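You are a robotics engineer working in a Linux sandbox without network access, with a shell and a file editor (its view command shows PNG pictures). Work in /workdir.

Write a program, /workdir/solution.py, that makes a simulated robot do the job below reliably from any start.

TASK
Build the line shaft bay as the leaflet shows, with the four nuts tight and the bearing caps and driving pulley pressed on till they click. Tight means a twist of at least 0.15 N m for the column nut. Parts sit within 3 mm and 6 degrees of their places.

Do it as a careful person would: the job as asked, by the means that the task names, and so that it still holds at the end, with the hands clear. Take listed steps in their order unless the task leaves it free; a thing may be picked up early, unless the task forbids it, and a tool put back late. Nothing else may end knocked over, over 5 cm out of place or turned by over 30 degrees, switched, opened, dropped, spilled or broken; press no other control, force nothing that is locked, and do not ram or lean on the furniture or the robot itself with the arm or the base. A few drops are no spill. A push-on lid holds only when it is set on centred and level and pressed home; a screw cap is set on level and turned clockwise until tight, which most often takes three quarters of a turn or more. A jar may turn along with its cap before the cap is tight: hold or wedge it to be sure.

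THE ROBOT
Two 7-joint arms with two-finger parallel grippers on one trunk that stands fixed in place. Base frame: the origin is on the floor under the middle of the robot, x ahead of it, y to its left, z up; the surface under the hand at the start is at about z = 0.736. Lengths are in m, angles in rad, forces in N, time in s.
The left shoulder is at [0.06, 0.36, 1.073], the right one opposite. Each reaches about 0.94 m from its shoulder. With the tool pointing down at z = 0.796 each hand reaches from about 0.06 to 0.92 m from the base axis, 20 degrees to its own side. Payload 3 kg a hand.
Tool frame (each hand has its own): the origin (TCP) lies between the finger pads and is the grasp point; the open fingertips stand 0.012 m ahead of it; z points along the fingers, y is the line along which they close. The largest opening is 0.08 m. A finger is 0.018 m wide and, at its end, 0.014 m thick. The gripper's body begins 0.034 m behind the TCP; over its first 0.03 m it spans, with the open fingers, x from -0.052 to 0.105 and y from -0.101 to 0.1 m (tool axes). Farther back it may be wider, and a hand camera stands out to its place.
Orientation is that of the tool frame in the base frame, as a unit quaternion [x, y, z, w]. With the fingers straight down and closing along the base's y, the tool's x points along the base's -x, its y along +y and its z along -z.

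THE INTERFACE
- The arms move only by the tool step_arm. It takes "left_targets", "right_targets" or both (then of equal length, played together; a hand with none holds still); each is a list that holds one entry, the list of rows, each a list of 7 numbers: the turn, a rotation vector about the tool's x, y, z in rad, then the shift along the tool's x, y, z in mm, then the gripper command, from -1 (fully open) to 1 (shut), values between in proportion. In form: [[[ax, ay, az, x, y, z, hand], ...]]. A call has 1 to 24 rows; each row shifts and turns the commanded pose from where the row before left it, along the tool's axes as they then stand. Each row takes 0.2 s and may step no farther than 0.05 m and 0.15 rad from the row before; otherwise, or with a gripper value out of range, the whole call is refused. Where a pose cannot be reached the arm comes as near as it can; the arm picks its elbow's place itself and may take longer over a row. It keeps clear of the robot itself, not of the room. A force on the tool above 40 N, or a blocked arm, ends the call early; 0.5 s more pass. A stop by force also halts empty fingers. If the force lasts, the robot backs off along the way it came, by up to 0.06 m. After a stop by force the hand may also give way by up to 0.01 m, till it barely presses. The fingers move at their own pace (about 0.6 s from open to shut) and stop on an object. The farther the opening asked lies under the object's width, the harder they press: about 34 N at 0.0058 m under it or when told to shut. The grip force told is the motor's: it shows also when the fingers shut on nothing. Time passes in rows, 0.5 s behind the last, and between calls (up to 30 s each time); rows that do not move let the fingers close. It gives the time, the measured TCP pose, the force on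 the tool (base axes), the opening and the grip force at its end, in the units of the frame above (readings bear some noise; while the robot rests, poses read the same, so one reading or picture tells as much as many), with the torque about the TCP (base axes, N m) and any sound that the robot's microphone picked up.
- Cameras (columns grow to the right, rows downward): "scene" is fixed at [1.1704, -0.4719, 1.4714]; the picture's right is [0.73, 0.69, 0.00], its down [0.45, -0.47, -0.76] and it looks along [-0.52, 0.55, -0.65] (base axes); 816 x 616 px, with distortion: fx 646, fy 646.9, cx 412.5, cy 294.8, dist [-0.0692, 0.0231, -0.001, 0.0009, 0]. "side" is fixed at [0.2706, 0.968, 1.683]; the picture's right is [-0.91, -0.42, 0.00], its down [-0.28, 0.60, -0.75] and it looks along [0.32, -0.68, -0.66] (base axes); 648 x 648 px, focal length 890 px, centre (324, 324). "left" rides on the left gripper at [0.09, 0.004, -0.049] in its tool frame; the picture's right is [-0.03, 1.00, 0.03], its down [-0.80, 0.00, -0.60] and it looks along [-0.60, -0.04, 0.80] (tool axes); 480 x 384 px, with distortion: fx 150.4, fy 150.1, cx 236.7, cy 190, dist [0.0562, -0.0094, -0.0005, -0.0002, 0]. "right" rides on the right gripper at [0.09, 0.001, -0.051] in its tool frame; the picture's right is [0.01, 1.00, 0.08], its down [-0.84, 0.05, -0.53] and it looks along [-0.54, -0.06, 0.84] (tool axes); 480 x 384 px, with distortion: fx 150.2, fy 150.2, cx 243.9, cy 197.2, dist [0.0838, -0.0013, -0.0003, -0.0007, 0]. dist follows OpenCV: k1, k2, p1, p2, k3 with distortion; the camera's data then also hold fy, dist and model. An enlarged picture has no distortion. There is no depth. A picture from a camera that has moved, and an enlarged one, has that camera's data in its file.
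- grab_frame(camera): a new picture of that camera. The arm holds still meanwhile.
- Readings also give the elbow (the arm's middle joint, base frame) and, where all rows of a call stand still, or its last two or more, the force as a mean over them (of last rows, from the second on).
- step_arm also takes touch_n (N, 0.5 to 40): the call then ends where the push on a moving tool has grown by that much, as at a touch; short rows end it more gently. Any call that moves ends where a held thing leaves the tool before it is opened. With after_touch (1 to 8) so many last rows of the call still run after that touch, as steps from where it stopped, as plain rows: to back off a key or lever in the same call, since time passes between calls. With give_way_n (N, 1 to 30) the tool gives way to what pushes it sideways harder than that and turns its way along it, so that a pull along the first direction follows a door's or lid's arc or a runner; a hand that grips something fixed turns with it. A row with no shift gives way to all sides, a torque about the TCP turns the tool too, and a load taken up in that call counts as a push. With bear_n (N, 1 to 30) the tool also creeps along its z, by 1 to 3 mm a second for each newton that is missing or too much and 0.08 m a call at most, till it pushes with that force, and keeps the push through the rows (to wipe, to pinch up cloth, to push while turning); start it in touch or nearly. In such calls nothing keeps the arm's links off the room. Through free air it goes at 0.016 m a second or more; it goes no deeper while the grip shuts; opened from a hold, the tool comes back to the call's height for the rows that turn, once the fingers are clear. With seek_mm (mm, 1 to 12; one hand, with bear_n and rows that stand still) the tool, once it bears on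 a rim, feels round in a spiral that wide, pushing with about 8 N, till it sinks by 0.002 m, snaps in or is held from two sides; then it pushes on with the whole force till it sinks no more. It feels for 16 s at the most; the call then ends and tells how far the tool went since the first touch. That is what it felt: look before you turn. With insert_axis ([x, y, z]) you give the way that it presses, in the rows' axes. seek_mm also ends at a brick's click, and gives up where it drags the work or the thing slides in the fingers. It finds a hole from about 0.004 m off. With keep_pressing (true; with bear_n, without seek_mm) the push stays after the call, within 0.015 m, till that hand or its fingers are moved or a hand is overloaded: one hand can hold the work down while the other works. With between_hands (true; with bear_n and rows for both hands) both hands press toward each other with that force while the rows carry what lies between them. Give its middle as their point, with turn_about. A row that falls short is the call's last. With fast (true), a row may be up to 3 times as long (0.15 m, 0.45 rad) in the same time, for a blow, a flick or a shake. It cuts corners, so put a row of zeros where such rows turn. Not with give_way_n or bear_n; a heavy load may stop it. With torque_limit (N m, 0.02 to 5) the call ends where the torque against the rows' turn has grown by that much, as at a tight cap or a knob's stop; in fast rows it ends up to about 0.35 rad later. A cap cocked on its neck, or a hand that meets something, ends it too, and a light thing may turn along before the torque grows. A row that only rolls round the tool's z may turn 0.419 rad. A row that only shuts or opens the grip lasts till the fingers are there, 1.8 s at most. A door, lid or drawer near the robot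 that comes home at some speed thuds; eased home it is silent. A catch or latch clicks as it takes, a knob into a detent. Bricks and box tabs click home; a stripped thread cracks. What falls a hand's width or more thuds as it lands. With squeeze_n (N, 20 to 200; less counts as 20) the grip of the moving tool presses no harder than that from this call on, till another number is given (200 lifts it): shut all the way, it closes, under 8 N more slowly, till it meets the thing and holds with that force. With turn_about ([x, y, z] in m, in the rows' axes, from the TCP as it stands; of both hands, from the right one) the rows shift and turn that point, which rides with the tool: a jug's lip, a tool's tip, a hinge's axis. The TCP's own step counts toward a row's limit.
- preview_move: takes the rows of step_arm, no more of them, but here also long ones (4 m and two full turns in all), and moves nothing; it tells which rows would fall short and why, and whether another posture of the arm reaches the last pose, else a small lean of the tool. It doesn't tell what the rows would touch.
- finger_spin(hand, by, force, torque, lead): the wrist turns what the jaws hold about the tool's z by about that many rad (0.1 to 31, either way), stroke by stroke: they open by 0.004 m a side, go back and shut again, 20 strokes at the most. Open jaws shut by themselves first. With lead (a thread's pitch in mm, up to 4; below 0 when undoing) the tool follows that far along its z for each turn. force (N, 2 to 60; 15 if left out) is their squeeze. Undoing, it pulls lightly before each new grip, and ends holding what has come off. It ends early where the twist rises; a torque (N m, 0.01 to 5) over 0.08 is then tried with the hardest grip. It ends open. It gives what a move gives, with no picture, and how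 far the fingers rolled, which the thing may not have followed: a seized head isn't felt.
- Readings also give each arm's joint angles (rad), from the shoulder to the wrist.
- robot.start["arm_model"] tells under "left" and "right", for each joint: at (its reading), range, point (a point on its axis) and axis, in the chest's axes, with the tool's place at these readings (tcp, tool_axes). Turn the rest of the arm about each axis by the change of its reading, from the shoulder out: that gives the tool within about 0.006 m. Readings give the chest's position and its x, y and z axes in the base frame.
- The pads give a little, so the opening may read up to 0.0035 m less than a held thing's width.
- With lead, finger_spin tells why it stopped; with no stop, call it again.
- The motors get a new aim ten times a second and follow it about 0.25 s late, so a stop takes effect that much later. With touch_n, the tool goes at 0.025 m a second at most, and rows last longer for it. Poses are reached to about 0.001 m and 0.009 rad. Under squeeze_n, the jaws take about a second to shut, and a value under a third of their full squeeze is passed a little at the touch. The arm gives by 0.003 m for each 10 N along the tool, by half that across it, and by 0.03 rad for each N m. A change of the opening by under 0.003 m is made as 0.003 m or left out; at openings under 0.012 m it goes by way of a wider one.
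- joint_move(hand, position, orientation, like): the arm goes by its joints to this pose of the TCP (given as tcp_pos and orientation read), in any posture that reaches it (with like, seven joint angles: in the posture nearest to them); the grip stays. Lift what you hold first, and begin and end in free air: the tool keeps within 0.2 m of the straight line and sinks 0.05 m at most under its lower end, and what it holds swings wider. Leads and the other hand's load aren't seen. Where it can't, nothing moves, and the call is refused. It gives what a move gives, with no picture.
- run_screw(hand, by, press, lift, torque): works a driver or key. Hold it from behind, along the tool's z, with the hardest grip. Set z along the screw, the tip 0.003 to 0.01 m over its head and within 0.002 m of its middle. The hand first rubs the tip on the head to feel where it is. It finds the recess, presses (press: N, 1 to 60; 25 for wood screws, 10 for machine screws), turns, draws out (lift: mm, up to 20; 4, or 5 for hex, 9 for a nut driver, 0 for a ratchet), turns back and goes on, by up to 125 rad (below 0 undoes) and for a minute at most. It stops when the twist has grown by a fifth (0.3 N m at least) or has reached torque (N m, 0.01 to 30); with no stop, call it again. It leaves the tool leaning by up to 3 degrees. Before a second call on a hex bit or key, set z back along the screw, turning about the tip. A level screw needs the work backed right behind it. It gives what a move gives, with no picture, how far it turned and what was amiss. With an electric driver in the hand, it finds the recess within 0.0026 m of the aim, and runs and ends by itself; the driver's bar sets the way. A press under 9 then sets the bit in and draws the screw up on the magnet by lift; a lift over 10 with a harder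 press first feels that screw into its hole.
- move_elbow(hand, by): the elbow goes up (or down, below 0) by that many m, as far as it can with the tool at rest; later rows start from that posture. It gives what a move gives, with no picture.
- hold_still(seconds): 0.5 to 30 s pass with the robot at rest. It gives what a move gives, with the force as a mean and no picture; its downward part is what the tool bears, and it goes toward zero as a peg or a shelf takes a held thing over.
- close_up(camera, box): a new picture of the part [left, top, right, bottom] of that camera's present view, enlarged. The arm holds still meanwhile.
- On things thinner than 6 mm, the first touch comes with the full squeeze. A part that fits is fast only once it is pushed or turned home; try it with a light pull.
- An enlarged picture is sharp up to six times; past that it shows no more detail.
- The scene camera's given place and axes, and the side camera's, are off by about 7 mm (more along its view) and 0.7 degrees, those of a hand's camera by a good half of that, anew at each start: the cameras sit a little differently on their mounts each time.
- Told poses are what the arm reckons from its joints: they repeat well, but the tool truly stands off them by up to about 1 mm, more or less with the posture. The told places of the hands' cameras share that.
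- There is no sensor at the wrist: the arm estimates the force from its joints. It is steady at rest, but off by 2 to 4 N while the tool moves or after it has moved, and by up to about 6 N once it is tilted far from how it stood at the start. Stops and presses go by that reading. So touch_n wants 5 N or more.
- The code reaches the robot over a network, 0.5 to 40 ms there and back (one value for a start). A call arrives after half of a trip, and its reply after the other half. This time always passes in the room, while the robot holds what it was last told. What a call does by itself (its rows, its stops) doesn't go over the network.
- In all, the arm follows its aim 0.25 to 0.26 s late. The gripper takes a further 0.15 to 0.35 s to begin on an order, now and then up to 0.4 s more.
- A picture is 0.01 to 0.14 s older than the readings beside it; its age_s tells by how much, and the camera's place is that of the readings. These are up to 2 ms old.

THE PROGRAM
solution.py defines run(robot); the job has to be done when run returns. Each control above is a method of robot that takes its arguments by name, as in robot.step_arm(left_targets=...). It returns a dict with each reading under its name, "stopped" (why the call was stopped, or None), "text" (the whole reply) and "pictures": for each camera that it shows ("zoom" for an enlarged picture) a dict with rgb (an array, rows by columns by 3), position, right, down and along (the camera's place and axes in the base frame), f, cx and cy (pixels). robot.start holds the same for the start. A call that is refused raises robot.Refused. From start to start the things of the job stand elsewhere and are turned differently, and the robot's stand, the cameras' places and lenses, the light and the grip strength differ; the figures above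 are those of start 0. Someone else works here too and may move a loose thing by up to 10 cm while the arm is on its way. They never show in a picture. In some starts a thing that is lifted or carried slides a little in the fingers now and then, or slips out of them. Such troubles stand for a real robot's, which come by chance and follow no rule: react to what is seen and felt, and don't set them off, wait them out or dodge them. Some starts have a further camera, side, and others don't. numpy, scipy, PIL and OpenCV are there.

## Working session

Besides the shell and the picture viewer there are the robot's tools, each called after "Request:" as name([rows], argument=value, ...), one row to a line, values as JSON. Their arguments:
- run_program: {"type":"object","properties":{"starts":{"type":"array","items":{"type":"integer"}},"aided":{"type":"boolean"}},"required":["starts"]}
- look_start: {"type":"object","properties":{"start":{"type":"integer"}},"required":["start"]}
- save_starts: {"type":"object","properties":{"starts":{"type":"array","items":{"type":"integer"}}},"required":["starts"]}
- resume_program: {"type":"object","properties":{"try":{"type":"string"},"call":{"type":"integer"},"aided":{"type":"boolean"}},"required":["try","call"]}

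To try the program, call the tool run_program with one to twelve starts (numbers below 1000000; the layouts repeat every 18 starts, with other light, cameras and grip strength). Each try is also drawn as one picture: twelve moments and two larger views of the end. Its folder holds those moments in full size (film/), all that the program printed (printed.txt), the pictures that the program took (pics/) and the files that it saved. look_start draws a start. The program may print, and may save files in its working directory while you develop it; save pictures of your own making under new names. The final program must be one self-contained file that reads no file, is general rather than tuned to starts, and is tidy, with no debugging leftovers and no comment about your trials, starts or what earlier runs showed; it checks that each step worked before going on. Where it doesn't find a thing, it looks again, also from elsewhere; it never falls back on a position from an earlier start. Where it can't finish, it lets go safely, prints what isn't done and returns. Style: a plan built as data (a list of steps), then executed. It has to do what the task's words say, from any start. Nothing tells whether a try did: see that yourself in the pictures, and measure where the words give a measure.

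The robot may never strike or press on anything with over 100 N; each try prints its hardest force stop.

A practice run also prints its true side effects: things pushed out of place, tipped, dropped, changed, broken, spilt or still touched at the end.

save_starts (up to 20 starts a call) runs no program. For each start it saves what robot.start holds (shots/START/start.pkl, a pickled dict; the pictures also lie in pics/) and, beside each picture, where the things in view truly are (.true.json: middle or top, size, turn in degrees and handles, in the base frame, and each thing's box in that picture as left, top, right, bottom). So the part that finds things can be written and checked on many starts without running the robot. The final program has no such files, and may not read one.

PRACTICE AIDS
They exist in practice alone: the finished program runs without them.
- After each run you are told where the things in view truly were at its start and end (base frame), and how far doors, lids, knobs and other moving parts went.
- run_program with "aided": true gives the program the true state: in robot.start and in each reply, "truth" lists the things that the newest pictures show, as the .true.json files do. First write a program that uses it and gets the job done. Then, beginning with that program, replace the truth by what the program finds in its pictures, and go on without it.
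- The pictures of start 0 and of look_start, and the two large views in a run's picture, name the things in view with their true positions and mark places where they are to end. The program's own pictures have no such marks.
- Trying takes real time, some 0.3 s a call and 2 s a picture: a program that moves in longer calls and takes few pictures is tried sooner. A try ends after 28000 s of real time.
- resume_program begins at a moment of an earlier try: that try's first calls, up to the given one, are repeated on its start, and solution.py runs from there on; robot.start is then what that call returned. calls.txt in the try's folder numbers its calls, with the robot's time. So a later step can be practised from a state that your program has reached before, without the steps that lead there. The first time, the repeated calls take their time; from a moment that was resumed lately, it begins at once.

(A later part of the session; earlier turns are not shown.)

```bash
cd /workdir && cat src/60_survey.py src/80_plan.py dev.py sol_dev.py lg.sh ed.py build.py
```

```text
# ---------------------------------------------------------------- getting about and finding things

STANDS = ((640, 130), (640, 430), (740, 280), (560, 280), (720, 0), (540, 60), (560, 540), (730, 500), (650, 280))
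SURE, LIKELY = 0.55, 0.4    # shares of a shape's edges that have to be met: to find it, and to confirm it


class Surveyor:
    """Moves the hands through free air and finds out where things are."""

    def __init__(self, robot):
        self.rig = Rig(robot)
        self.arms = self.rig.arms
        self.bench = Bench(self.arms)
        self.last_seen, self.floor_moved = None, False

    def rest(self, arm):
        """Bring an arm out of the way and into its usual posture."""
        home = hand_pose((430, arm.sign * 560, self.bench.table + 310), 0)
        if distance(arm.pose, home) > 15:
            self.go(arm, home)
        if arm.contorted and not arm.held:
            arm.straighten()

    def travel(self, arm, goal):
        """Bring a hand to a pose in free air, with the other one out of the way unless it is busy."""
        other = self.arms[arm is self.arms[0]]
        if not other.busy:
            self.rest(other)
        if arm.contorted and not arm.held:
            self.rest(arm)
        self.go(arm, goal)

    def go(self, arm, goal):
        for leg in self.bench.route(arm, goal):
            if len(leg) > 1 or distance(arm.pose, leg[0]) > 1.5 or angle_between(arm.pose, leg[0]) > 1:
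                arm.glide(*leg)

    def stands(self, near=None):
        """Bring the hands, one after the other, to places from which they look over the table."""
        stands = [(arm, hand_pose((x, arm.sign * y, self.bench.table + height), 0, -20))
                  for height in (300, 240) for x, y in STANDS for arm in self.arms]
        if near is not None:
            stands.sort(key=lambda stand: distance(stand[1], shift(70, 0, 450) @ near))
        for arm, pose in stands:
            self.travel(arm, pose)
            if not arm.held and arm.opening != OPEN:
                arm.move(opening=OPEN)
            yield arm

    def hiders(self, thing):
        """The shapes near a thing that may stand in front of it."""
        return [(other.shape, other.pose) for other in self.bench.things(thing)
                if other.kind and distance(other.pose, thing.pose) < 200]

    def survey(self):
        pad_views = [self.calibrate(arm) for arm in self.arms]
        self.find_floor(8)
        for arm, views in zip(self.arms, pad_views):
            self.measure_floor(arm, views)
        self.find_leaflet()
        self.find_parts()

    def calibrate(self, arm):
        """Find the camera's place on the hand from pictures of the finger pads, which are returned."""
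        for x, y in STANDS:
            self.travel(arm, hand_pose((x, arm.sign * (y + 200), self.bench.table + 240), 0, -25))
            views = []
            for opening in (OPEN, 24):
                arm.move(opening=opening)
                views += [arm.look(apply(arm.pose, slab(36, 26, -14, 18, y=side * (opening / 2 + 5)))) for side in SIDES]
            arm.move(opening=OPEN)
            if calibrate_on_pads(arm, views) > 0.7:
                arm.white = table_white(arm.look(), self.bench.table)
                return views
        raise Trouble(f"the {arm.side} camera does not show the finger pads")

    def find_floor(self, doubt):
        """Find the bay floor; the table's height may be off by doubt."""
        bench = self.bench
        for arm in self.stands():
            view = arm.look()
            for point in patches(chart(view, colour_masks(view)["warm"], [bench.table + DECK_Z]), 190, 330):
                guess = level(*point, bench.table, -90)
                close = arm.look(apply(guess, slab(380, 330, 0, 30)))
                poses = [shift(z=z) @ guess @ turn(z=yaw) for yaw in range(-50, 51, 2) for z in {-doubt, 0, doubt}]
                finds = search(DECK, poses, [close], 24, 3)
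                floor, met = max((fit(DECK, pose, [close], (4, 4, doubt, 0, 0, 2), reaches=WIDE) for pose in finds),
                                 key=lambda found: found[1])
                if met > LIKELY:
                    bench.place_floor(floor)
                    self.floor_moved = False
                    return
        raise Trouble("the bay floor is not to be seen")

    def measure_floor(self, arm, pad_views):
        """Look at the floor from three sides, for its exact place and for that of the camera."""
        bench, views = self.bench, []
        for yaw in (-70, 0, 70):
            point = bench.floor[:3, 3] + (-40, 0, 220)
            self.travel(arm, hand_pose(point, 0.6 * arm.outward(point) + yaw))
            views.append(arm.look(apply(bench.floor, FLOOR.corners)))
        floor, met = calibrate(arm, pad_views, views, bench.floor, (8, 6) + WIDE)
        if met < LIKELY:
            raise Trouble("the bay floor could not be measured")
        bench.floor, bench.table = floor, floor[2, 3]

    def find_leaflet(self):
        """The leaflet stands behind the floor, where the hands have to keep clear of it."""
        bench = self.bench
        poses = [bench.floor @ level(-30, 220, 0, yaw) for yaw in range(-44, 45, 2)]
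        for aside in (120, 30, 220):
            views = []
            for arm in self.arms[::-1]:
                self.travel(arm, hand_pose((640, bench.floor[1, 3] + arm.sign * aside, bench.table + 300), 0, 10))
                views.append(arm.look())
            pose, met = max((fit(LEAFLET, find, views, (10, 10, 0, 0, 0, 3), reaches=(8, 6) + FINE)
                             for find in search(LEAFLET, poses, views, 190, 4)), key=lambda found: found[1])
            if met > 0.45:
                bench.fixtures.append(Thing(LEAFLET, pose))
                return

    def find_parts(self):
        """Look from stand after stand till all parts are known."""
        for arm in self.stands(self.last_seen) if self.bench.missing() else ():
            self.scan(arm)
            if not self.bench.missing():
                self.bench.top |= covered([self.bench.cloud()])
                return
        if self.bench.missing():
            raise Trouble(f"a {self.bench.missing()[0].name} is not to be seen")

    def scan(self, arm):
        """Look closely at each patch of colour that no known thing accounts for."""
        view, bench = arm.look(), self.bench
        masks, below = colour_masks(view), view.pose[:2, 3]
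        bench.top |= chart(view, ~masks["any"], [bench.table]) & (np.linalg.norm(CELLS - below, axis=2) < 340)
        lost = self.last_seen is not None
        for colour, heights, shortest, longest in PATCHES + (FALLEN_PATCHES if lost else ()):
            kinds = [kind for kind in KINDS.values() if kind.colour == colour]
            cells = chart(view, masks[colour] & ~silhouettes(view, bench.things()), bench.table + np.array(heights))
            for point in patches(cells, shortest, longest):
                if np.linalg.norm(point - below) < 340 and set(kinds) & set(bench.missing()):
                    self.identify(arm, [Thing(kind.shape, shift(*point, bench.table) @ lie, kind) for kind in kinds
                                        for lie in (shift(z=kind.rest), *(kind.fallen if lost else ()))])

    def identify(self, arm, guesses):
        """Add to the bench whichever of the guessed parts fits best, if it fits well and is still missing."""
        bench, finds = self.bench, []
        foot = shift(*guesses[0].middle[:2], bench.table)
        corners = apply(inverse(foot), np.vstack([part.surround(0) for part in guesses]))
        radius = np.linalg.norm(corners[:, :2], axis=1).max()
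        span, step = 10 + radius / 6, 1.2 + radius / 80
        view = arm.look(apply(foot, rod(2 * (radius + span), 0, corners[:, 2].max())))
        for part in guesses:
            part.pose, met = best_fit(part.shape, part.turnings(180, 2 * step), [view], span,
                                      (3, 3, 0.5, 0, 0, 5 if part.period else 0), self.hiders(part), step)
            finds.append((met, part))
        met, part = max(finds, key=lambda find: find[0])
        if met > SURE and part.kind in bench.missing() and all(distance(part.pose, other.pose) > 15 for other in bench.parts):
            bench.parts.append(part)
            if part.kind.holder:
                bench.fixtures = [thing for thing in bench.fixtures if thing.shape is not part.kind.holder]
                bench.fixtures.append(Thing(part.kind.holder, part.pose))


# ---------------------------------------------------------------- the plan

FRAMES = {"left": -FRAME_X, "right": FRAME_X}
CORNERS = {f"{row} {side}": (x, y) for row, y in (("far", STUD_Y), ("near", -STUD_Y)) for side, x in FRAMES.items()}

# Each step: its name, what is done, and to which kind of part at which seat in the floor's frame.
PLAN = [
    ("finding the parts", Builder.survey),
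    ("making room", Builder.make_room),
    *[(f"{name} column", Builder.place, KINDS["column"], shift(x, y, DECK_Z)) for name, (x, y) in CORNERS.items()],
    *[(f"{name} girder", Builder.place, KINDS["girder"], shift(x, 0, CAPITAL_Z)) for name, x in FRAMES.items()],
    *[(f"{name} nut", Builder.screw_on, KINDS["nut"], shift(x, y, GIRDER_TOP_Z)) for name, (x, y) in CORNERS.items()],
    *[(f"{name} bearing", Builder.place, KINDS["bearing"], shift(x, 0, GIRDER_TOP_Z)) for name, x in FRAMES.items()],
    ("line shaft", Builder.place, KINDS["shaft"], SHAFT_SEAT),
    *[(f"{name} cap", Builder.snap_on, KINDS["cap"], shift(x, 0, CHEEK_Z)) for name, x in FRAMES.items()],
    ("driving pulley", Builder.press_on, KINDS["pulley"], SHAFT_SEAT @ shift(PULLEY_X)),
]
ATTEMPTS = 5


def attempt(name, action, recover):
    """Try an action till it works, a few times at the most; returns whether it did."""
    for number in range(ATTEMPTS):
        try:
            if number:
                recover()
            action()
            return True
        except Trouble as trouble:
            print(f"{name}: {trouble}")
    return False


def execute(builder, plan):
    """Work through the plan as far as it goes; returns the names of the steps that are left."""
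    for index, (name, action, *arguments) in enumerate(plan):
        if not attempt(name, lambda: action(builder, *arguments), builder.recover):
            return [step[0] for step in plan[index:]]
    return []


def run(robot):
    builder = Builder(robot)
    left = execute(builder, PLAN)
    attempt("clearing the hands", builder.withdraw, builder.let_go)
    print(f"Not done: {', '.join(left)}." if left else "The line shaft bay is built.")
"""Development hooks: logging, overlay pictures, truth in place of the survey."""
import sys,os,pickle,time,inspect
sys.path.insert(0,'/workdir')
import main
from main import *
from truth import truth
np.set_printoptions(precision=2,suppress=True,linewidth=200)
LOG=open('log.txt','w');N=[0,0];T0=time.time()
def log(*a): print(*a,file=LOG,flush=True)
def start_no(): return int(os.getcwd().split('start')[-1].split('_')[0])
def p6(T): return np.r_[T[:3,3],Rotation.from_matrix(T[:3,:3]).as_rotvec(degrees=True)]
def who(n=2):
    out=[];f=sys._getframe(n)
    while f and len(out)<3:
        nm=f.f_code.co_name
        if nm[0]!='<' and nm not in('best_fit','fit','move','glide','settle','w','bear_down','close_in','attempt','execute','run_plan','run','_run_code','_run_module_code','run_path','main'): out.append(nm)
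        f=f.f_back
    return '<'.join(out)
_call=Rig.call
def call(self,control,**kw):
    r=_call(self,control,**kw);N[0]+=1
    sd=kw.get('hand') or kw.get('camera') or ('left' if 'left_targets' in kw else 'right' if 'right_targets' in kw else getattr(self,'last','right'))
    self.last=sd
    if control not in('close_up','grab_frame'):
        a=self.arms[sd=='right'];e=0
        ex={k:v for k,v in kw.items() if 'targets' not in k and k not in('seconds','insert_axis')}
        lines=[l for l in r['text'].splitlines() if not l.startswith(('left_','right_','t:','chest')) and 'joints allow' not in l]
        if 'left_targets' in kw and 'right_targets' in kw: lines.append(f"R p{self.arms[1].pose[:3,3].round(1)} F{self.arms[1].force.round(1)} g{self.arms[1].gap:.1f}")
        if who().startswith('go'): lines.insert(0,'J'+str(np.round(a.reading('joint angles'),1)))
        log(f"#{N[0]} t{r['t']:.0f} {control[:4]} {sd[0]} {who()} {ex or ''} p{a.pose[:3,3].round(1)} F{a.force.round(1)} M{a.twist:.2f} g{a.gap:.1f}/{a.reading('gripper_force'):.0f}", ' | '.join(lines)[:300])
    return r
Rig.call=call
_adjust=main.adjust
def shape_name(sh): return next((k for k,v in vars(main).items() if v is sh),'PAD')
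def adjust_(sights,spread,reaches):
    x,met,l=_adjust(sights,spread,reaches)
    if not DRAW[0] or (who().startswith('identify') and met<.45): return x,met,l
    N[1]+=1;os.makedirs('ov',exist_ok=True);ims=[]
    ims={}
    for s in sights:
        v=s.view;cam,pose=s.place(x)
        if id(v) not in ims: ims[id(v)]=(255*(np.clip(v.rgb,0,255)/255)**.8).astype(np.uint8)
        _,px,_,_=v.edges(s.shape,v.pose@inverse(cam)@pose,s.others,s.of_hand)
        for q in px.round().astype(int): ims[id(v)][q[1],q[0]]=(0,255,0) if s.shape is not COLUMN else (255,0,255)
    cv2.imwrite(f'ov/{N[1]:03d}.jpg',np.hstack(list(ims.values())[-4:])[...,::-1],[1,92])
    log(f"   fit{N[1]} {who()} {shape_name(sights[-1].shape)} met {met:.2f} len {l:.0f} x {x}")
    return x,met,l
DRAW=[True]
main.adjust=adjust_
def true_bench(B,s):
    T=truth(s%18);f=T['bay floor'][0];b=B.bench
    z=truth(s)['bay floor'][0]['foot_top_z'][0]*1000 if os.path.exists(f'/workdir/shots/{s}') else 741
    F=level(f['centre'][0]*1000,f['centre'][1]*1000,z,f['yaw'])
    if F[0,1]<0: F=F@turn(z=180)
    b.floor,b.table=F,z
    for n,k in (('bay column','column'),('bay girder','girder'),('column nut','nut'),('shaft bearing','bearing'),('line shaft','shaft'),('bearing cap','cap')):
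        for t in T[n]:
            K=KINDS[k];b.parts.append(Thing(K.shape,level(t['centre'][0]*1000,t['centre'][1]*1000,z+K.rest,t['yaw']+90*(k=='shaft')),K))
    b.fixtures.append(Thing(LEAFLET,F@shift(0,150,0)))
    for a in B.arms:
        px=a.lens['rgb'].reshape(-1,3).astype(np.float32);pale=px[(px.max(1)-px.min(1)<.3*px.max(1))&(px.max(1)>110)]
        a.white=np.median(pale,0)
def save(B,tag):
    st=dict(n=N[0],floor=B.bench.floor,table=B.bench.table,top=B.bench.top,sounds=B.rig.sounds,
        parts=[(p.kind.name,p.pose,p.seat) for p in B.bench.parts],fix=[(shape_name(p.shape),p.pose) for p in B.bench.fixtures],
        arms=[dict(camera_error=a.camera_error,white=a.white,opening=a.opening,width=a.width,grasp=a.grasp,mount=a.mount,lens=a.lens,posture=a.posture,shoulder=a.shoulder,held=B.bench.parts.index(a.held) if a.held else None) for a in B.arms])
    os.makedirs('/workdir/states',exist_ok=True)
    pickle.dump(st,open(f'/workdir/states/{start_no()}_{tag}.pkl','wb'));log('== saved',tag,'call',N[0],'real',round(time.time()-T0))
def restore(robot,tag):
    st=pickle.load(open(f'/workdir/states/{start_no()}_{tag}.pkl','rb'));N[0]=st['n']
    s0=pickle.load(open('/workdir/shots/0/start.pkl','rb'))
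    class R:
        start={**s0,**robot.start,'pictures':s0['pictures']}
        def __getattr__(s,k): return getattr(robot,k)
    B=Builder(R());b=B.bench;b.floor,b.table,b.top,B.rig.sounds=st['floor'],st['table'],st['top'],st['sounds']
    b.parts=[Thing(KINDS[k].shape,p,KINDS[k],s) for k,p,s in st['parts']];b.fixtures=[Thing(getattr(main,k),p) for k,p in st['fix']]
    for a,d in zip(B.arms,st['arms']):
        vars(a).update(d);a.held=None if d['held'] is None else b.parts[d['held']]
    return B
def run_plan(robot,first=0,last=99):
    import traceback
    B=restore(robot,str(first)) if first else Builder(robot)
    def pr(*a): log('!!',*a);print(N[0],*a)
    main.print=pr
    try:
        for k,step in list(enumerate(PLAN))[first:last]:
            if k: save(B,str(k))
            log('=====',k,step[0])
            if execute(B,[step]): pr('FAILED',k);break
        attempt('clear',B.withdraw,B.let_go)
    except Exception: pr(traceback.format_exc())
    print('calls',N[0],'real',round(time.time()-T0));log('END')
    return B
import sys
sys.path.insert(0,'/workdir')
from dev import *
def run(robot): run_plan(robot)
#!/bin/bash
# lg.sh run from to : compact log between call numbers
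awk -v a=$2 -v b=$3 '/^#/{n=substr($1,2)+0} n>=a && n<=b' runs/$1/log.txt | sed 's/<_run[a-z_<]*//; s/<run / /; s/  */ /g; s/<fetch<place//; s/\[ /[/g; s/ \]/]/g' | cut -c1-${4:-170}
def sub(f,a,b,n=1):
    import glob
    f=glob.glob(f'/workdir/src/{f}*')[0] if f[0].isdigit() else f
    s=open(f).read(); assert a in s,(f,a); open(f,'w').write(s.replace(a,b) if n==0 else s.replace(a,b,n))
def between(f,a,b,new):
    import glob
    f=glob.glob(f'/workdir/src/{f}*')[0] if f[0].isdigit() else f
    s=open(f).read();i=s.index(a);j=s.index(b,i+1) if b else len(s);open(f,'w').write(s[:i]+new+s[j:])
import glob
open('/workdir/main.py','w').write(''.join(open(f).read() for f in sorted(glob.glob('/workdir/src/*.py'))).rstrip()+'\n')
```

```bash
cd /workdir && cat src/70_skills.py
```

```text
# ---------------------------------------------------------------- handling the parts

THREAD = 2250.0  # a little over the turn that takes a nut down its stud
TIGHT = 0.17     # a little over the twist, in N m, that it has to bear


class Builder(Surveyor):
    """Takes parts, puts them in their seats and makes them fast."""

    # seeing closely

    def sight(self, arm, part, views, span):
        """Add a picture of a loose part to the views and correct its pose; a part that has gone is forgotten."""
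        views.append(arm.look(part.surround(span + 4)))
        pose, met = best_fit(part.shape, part.turnings(12 if len(views) == 1 else 0, 1.5), views, span,
                             (2, 2, 1, 0, 0, 3 if part.period else 0), self.hiders(part))
        if met < LIKELY:
            self.forget(part)
            raise Trouble(f"the {part.kind.name} is not where it was")
        part.pose = pose

    def forget(self, part):
        self.bench.parts.remove(part)
        self.last_seen = part.pose

    def sight_held(self, arm):
        """Measure how the held part sits in the fingers; returns how far that is from what was thought."""
        part, before = arm.held, arm.grasp
        arm.settle()
        part.pose = arm.pose @ arm.grasp
        views = [arm.look(part.surround(8))]
        if np.ptp(part.shape.corners, axis=0).max() > 80:
            views += [arm.look(apply(part.pose @ shift(*joint), slab(50, 50, -22, 22))) for joint in part.kind.joints]
        pose, met = fit(part.shape, part.pose, views, (0.7, 0.3, 0.5, 0.3, 0.7, 0.4), reaches=(2,) + FINE, axes=arm.pose)
        if met < 0.65:
            pitches = [arm.pose @ turn(y=pitch) @ arm.grasp for pitch in np.arange(-15, 16, 1.5)]
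            for find in search(part.shape, pitches, views, 12, plane=arm.pose[:3, [0, 2]].T):
                slid = fit(part.shape, find, views, (2, 0.3, 2, 0.5, 3, 0.8), reaches=(2,) + FINE, axes=arm.pose)
                if slid[1] > met + 0.08:
                    pose, met = slid
        if met > 0.25:
            arm.grasp = inverse(arm.pose) @ pose
        return np.linalg.norm(apply(arm.grasp, part.kind.joints) - apply(before, part.kind.joints), axis=1).max()

    def sight_floor(self, arm):
        """Follow the floor if it has shifted a little."""
        bench = self.bench
        view, hiders = arm.look(apply(bench.floor, slab(270, 196, 10, 30))), self.hiders(Thing(DECK, bench.floor))
        floor, met = fit(DECK, bench.floor, [view], (3, 3, 0, 0, 0, 1.5), hiders, WIDE)
        if met > SURE and np.abs(apply(floor, FLOOR.corners) - apply(bench.floor, FLOOR.corners)).max() > 2.5:
            bench.place_floor(floor)

    def sight_seat(self, arm, kind, seat, views):
        """Add pictures of the places where a part is to sit; returns the floor's pose as they tell it."""
        floor = self.bench.floor
        views += [arm.look(apply(floor @ seat @ shift(*joint), slab(52, 52, -18, 18))) for joint in kind.joints]
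        supports = [thing for thing in self.bench.things() if thing.seat is not None and thing.shape in kind.on]

        def placer(camera, thing):
            return lambda x: (camera, floor @ nudge(x) @ thing.seat)

        sights = [Sight(view, thing.shape, placer(view.pose, thing), self.hiders(thing))
                  for view in views for thing in supports
                  if thing.shape is DECK or any(room_round(thing.shape, thing.seat, apply(seat, [joint])) < 25
                                                for joint in kind.joints)]
        x, met, _ = adjust(sights, (2, 2, 1, 0, 0, 0.5 if len(kind.joints) > 1 else 0), (3, 2) + FINE)
        if met < 0.3:
            self.floor_moved = True
            raise Trouble(f"the seat of the {kind.name} is not to be seen")
        return floor @ nudge(x)

    def inspect(self, arm, part, floor):
        """Check that a part which was let go sits in its seat; if not, it counts as loose again."""
        pose, stand, joints = floor @ part.seat, arm.pose, part.kind.joints
        for aside in (0, 30, -30):
            if aside:
                self.go(arm, shift(z=25) @ stand @ shift(y=aside))
            views = [arm.look(apply(pose @ shift(*joint), slab(52, 52, -10, 30))) for joint in joints]
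            found, met = fit(part.shape, pose, views, (0.5, 0.5, 3, 1, 1, 1), self.hiders(part), (4, 3, 2) + FINE)
            proud = (apply(found, joints) - apply(pose, joints))[:, 2].max()
            if met > LIKELY and proud < 3:
                return
        if met < LIKELY:
            self.forget(part)
            raise Trouble(f"the {part.kind.name} is not in its seat")
        part.pose, part.seat = found, None
        raise Trouble(f"the {part.kind.name} stands {proud:.1f} mm proud of its seat")

    def locate(self, arm, part, views):
        """Add a picture of a seated part to the views; returns its pose as this hand sees it."""
        views.append(arm.look(part.surround(8)))
        poses = [shift(z=up) @ part.pose for up in (0, -2, -4, -6, 2)]
        pose, met = max((fit(part.shape, pose, views, (1, 1, 3, 0, 0, 0), self.hiders(part), (3, 2) + FINE) for pose in poses),
                        key=lambda found: found[1])
        if met < 0.3:
            raise Trouble(f"the {part.kind.name} is not to be seen in its seat")
        return pose

    # taking and setting down

    def take(self, way):
        arm, part, grip, views = way.arm, way.part, way.grip, []
        self.travel(arm, shift(z=80) @ part.pose @ grip.pose)
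        arm.move(opening=way.opening)
        self.sight(arm, part, views, 9)
        arm.glide(arm.drawn_in(shift(z=35) @ part.pose @ grip.pose))
        self.sight(arm, part, views, 3)
        arm.arrive(part.pose @ grip.pose)
        arm.move(opening=SHUT)
        arm.width = grip.width
        if not arm.grips_part:
            self.forget(part)
            raise Trouble(f"the fingers missed the {part.kind.name}")
        arm.held, arm.grasp, arm.errand = part, inverse(arm.pose) @ part.pose, (part.pose, way.goal)
        arm.grasp[1, 3] = 0
        arm.glide(shift(z=25) @ arm.pose, step=10)
        self.sight_held(arm)

    def release(self, arm, pose, seat=None):
        part, arm.held = arm.held, None
        part.pose, part.seat = pose, seat
        arm.move(opening=arm.width + 7)
        arm.glide(arm.drawn_in(shift(z=45) @ arm.pose), step=15)
        return part

    def set_down(self, arm, spot):
        self.travel(arm, shift(z=25) @ spot @ inverse(arm.grasp))
        self.sight_held(arm)
        rest = spot @ inverse(arm.grasp)
        arm.glide(shift(z=15) @ rest, shift(z=5) @ rest, step=10)
        arm.move(shift(z=-2) @ rest, step=2, touch_n=6)
        self.release(arm, spot)

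    def fetch(self, kind, seat, arms):
        """Get a part into a hand that reaches the seat with it; returns the arm and the seat as the part will lie."""
        for _ in range(3):
            way, direct = self.bench.choose(kind, seat, arms)
            self.take(way)
            if direct:
                self.rig.sounds.clear()
                return way.arm, inverse(self.bench.floor) @ way.goal
            self.set_down(way.arm, way.goal)
        raise Trouble(f"no hand can bring a {kind.name} to its place")

    # the steps of the plan

    def make_room(self):
        """Move the parts aside that lie too close to where the frames will stand."""
        for way in itertools.islice(iter(self.bench.rescue, None), len(self.bench.parts)):
            self.take(way)
            self.set_down(way.arm, way.goal)

    def place(self, kind, seat):
        """Lower a part into its seat and push it home; returns the part."""
        arm, seat = self.fetch(kind, seat, self.arms)
        bench, views = self.bench, []
        self.travel(arm, shift(z=kind.depth + 50) @ bench.floor @ seat @ inverse(arm.grasp) @ shift(y=30))
        self.sight_floor(arm)
        floor = self.sight_seat(arm, kind, seat, views)
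        arm.glide(arm.drawn_in(shift(z=kind.depth + 10) @ floor @ seat @ inverse(arm.grasp)), step=20)
        self.sight_held(arm)
        floor = self.sight_seat(arm, kind, seat, views)
        home = floor @ seat @ inverse(arm.grasp)
        arm.arrive(shift(z=kind.depth + 2) @ home)
        arm.move(shift(z=-0.5) @ home, step=3, touch_n=7)
        for options in ({}, {"seek_mm": 2}):
            arm.bear_down(kind.push, **options)
            if arm.pose[2, 3] < home[2, 3] + 2:
                part = self.release(arm, bench.floor @ seat, seat)
                if not self.rig.clicked:
                    self.inspect(arm, part, floor)
                return part
        raise Trouble(f"the {kind.name} does not go into its seat")

    def screw_on(self, kind, seat):
        """Set a nut on its stud and turn it, stroke by stroke, till it bears the twist that is asked for."""
        nut, opening = self.bench.seated(kind, seat) or self.place(kind, shift(z=6) @ seat), 33
        axis, views = shift(*(self.bench.floor @ seat)[:3, 3]), []
        arm, stroke = self.bench.stroke(nut, axis, opening)
        aside = stroke[:min(len(stroke) // 2, 12) + 1:3]
        self.travel(arm, shift(z=50) @ axis @ aside[-1])
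        arm.move(opening=opening)
        self.locate(arm, nut, views)
        arm.glide(*(arm.drawn_in(shift(z=25) @ axis @ pose) for pose in aside[::-1]))
        axis[:2, 3] = self.locate(arm, nut, views)[:2, 3]
        arm.arrive(axis @ stroke[0])
        stroke, arm.width = [axis @ pose for pose in stroke], 24
        swing, poses = NOTCH * (len(stroke) - 1), stroke[:-1:3] + stroke[-1:]
        for turned_by in np.arange(swing, THREAD + 900, swing):
            arm.glide(*(shift(z=-0.8) @ pose for pose in poses), opening=SHUT)
            if not arm.grips_part:
                self.forget(nut)
                raise Trouble("the nut is not on its stud")
            arm.glide(*poses[::-1], opening=opening)
            if turned_by > THREAD and self.try_twist(arm, stroke[:5], opening) > TIGHT:
                arm.glide(arm.drawn_in(shift(z=30) @ arm.pose), step=15)
                nut.pose, nut.seat = self.bench.floor @ seat, seat
                if self.locate(arm, nut, [])[2, 3] < nut.pose[2, 3] + 3:
                    return
                break
        raise Trouble("the nut is not tight on the girder")

    @staticmethod
    def try_twist(arm, poses, opening):
        """The twist that a nut bears without turning, from a short try at each of the poses."""
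        twists = []
        for pose, onward in zip(poses, poses[1:]):
            arm.glide(pose)
            arm.glide(*(blend(pose, onward, share) for share in np.arange(0, 0.5, 0.07)), opening=SHUT)
            loaded = arm.twist
            arm.move(opening=opening)
            twists.append(loaded - arm.twist)
        arm.glide(*poses[-2::-1])
        return np.mean(sorted(twists)[-2:])

    def snap_on(self, kind, seat):
        """Set a cap on its bearing and push it down with the shut fingertips till it clicks."""
        cap = self.bench.seated(kind, seat) or self.place(kind, shift(z=1) @ seat)
        top = shift(*apply(cap.pose, (0, 0, cap.shape.high[2])))
        poses = [top @ hand_pose((0, 0, 0), yaw, lean) @ shift(z=-12) for yaw in AROUND for lean in (0, 10, 20)]
        arm, pose = self.bench.best_pose(poses, SHUT, self.arms, cap)
        self.travel(arm, shift(z=30) @ pose)
        pose = self.locate(arm, cap, []) @ inverse(cap.pose) @ pose
        arm.move(opening=SHUT)
        arm.arrive(shift(z=3) @ pose)
        for force in (20, 28, 36):
            arm.bear_down(force)
            if self.rig.clicked:
                break
        arm.glide(arm.drawn_in(shift(z=30) @ pose), step=15)
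        if not self.rig.clicked:
            raise Trouble("the cap did not click")

    def sight_end(self, arm, end, pose):
        """Look at an end of the shaft from above and from beside a pose in its frame; returns the end's pose."""
        views, floor = [], self.bench.floor
        self.travel(arm, shift(z=65) @ floor @ end @ shift(-40) @ pose)
        self.sight_seat(arm, KINDS["pulley"], end, views)
        arm.glide(arm.drawn_in(floor @ shift(0, -70, 35) @ end @ shift(-30) @ pose), step=20)
        return self.sight_seat(arm, KINDS["pulley"], end, views) @ end

    def slide_on(self, arm, kind, seat):
        """Slide the pulley onto the shaft's end; returns the pulley."""
        end, seat = seat @ turn(z=180), shift(-25) @ self.fetch(kind, shift(25) @ seat, [arm])[1]
        bench = self.bench
        floor = self.sight_end(arm, end, inverse(end) @ seat @ inverse(arm.grasp)) @ inverse(end)
        self.sight_held(arm)
        home, axis = floor @ seat @ inverse(arm.grasp), floor[:3, 0]
        arm.glide(shift(*axis * 26) @ home, step=15)
        arm.arrive(shift(*axis * 21) @ home)
        arm.move(shift(*-axis) @ home, step=3, touch_n=7)
        self.squeeze(12)
        if (arm.pose - home)[:3, 3] @ axis > 8:
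            arm.glide(shift(*axis * 26) @ home, step=5)
            raise Trouble("the pulley does not go onto the shaft")
        return self.release(arm, bench.floor @ seat, seat)

    def touch_end(self, arm, part, end, opening):
        """Put the side of the fingertips against an end of the shaft; the end's x points along the shaft."""
        place = self.bench.floor @ end
        poses = [place @ turn(x=roll) @ hand_pose((0, 0, 0), 0, lean) @ shift(9, 0, -9) for roll in ROLLS for lean in (0, 15, 30)]
        pose = inverse(place) @ self.bench.best_pose(poses, opening, [arm], part)[1]
        if part.shape is SHAFT:
            place = self.sight_end(arm, end, pose)
        else:
            self.travel(arm, place @ shift(-30, 0, 50) @ pose)
            place = self.locate(arm, part, []) @ inverse(part.pose) @ place
        arm.glide(place @ shift(-25, 0, 20) @ pose, place @ shift(-8) @ pose, step=15, opening=opening)
        arm.arrive(place @ shift(-0.5) @ pose)

    def squeeze(self, force):
        """Press both hands towards each other along the shaft, up to a force or a click, and ease off again."""
        axis, gone = self.bench.floor[:3, 0], 0.0
        back, front = self.arms
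        while gone < 14 and not self.rig.clicked and (front.force - back.force) @ axis / 2 < force:
            self.rig.close_in(0.8 * axis)
            gone += 0.8
        self.rig.close_in(-0.15 * max(0, (front.force - back.force) @ axis / 2) * axis)

    def press_on(self, kind, seat):
        """Put the pulley on and press it till it clicks, with the other hand behind the shaft's far end."""
        back, front = self.arms
        self.touch_end(back, self.bench.seated(KINDS["shaft"], SHAFT_SEAT), SHAFT_SEAT @ shift(SHAFT.low[0]), SHUT)
        back.busy = True
        pulley = self.bench.seated(kind, seat) or self.slide_on(front, kind, seat)
        if not self.rig.clicked:
            self.touch_end(front, pulley, seat @ shift(11.5) @ turn(z=180), 12)
            self.squeeze(33)
        self.rig.close_in(-8 * self.bench.floor[:3, 0])
        back.busy = False
        if not self.rig.clicked:
            raise Trouble("the pulley did not click")

    # after a trouble

    def let_go(self):
        """Lift the hands off the work and put back what they hold."""
        for arm in self.arms:
            if arm.held and not arm.grips_part:
                part, arm.held = arm.held, None
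                part.pose = arm.pose @ arm.grasp
                if distance(part.pose, arm.errand[1]) < part.kind.depth + 3:
                    part.pose = arm.errand[1]
                else:
                    self.forget(part)
            if arm.pose[2, 3] < self.bench.table + 220:
                arm.move(arm.drawn_in(shift(z=40) @ arm.pose), step=10, opening=None if arm.held else arm.gap + 8)
            arm.busy = False
        for arm in self.arms:
            if arm.held:
                self.set_down(arm, arm.errand[0])

    def recover(self):
        """Get ready for another attempt: empty the hands and look for what is missing."""
        self.let_go()
        if self.floor_moved:
            self.find_floor(0)
        if self.bench.parts:
            self.find_parts()

    def withdraw(self):
        self.let_go()
        for arm in self.arms:
            self.rest(arm)
```

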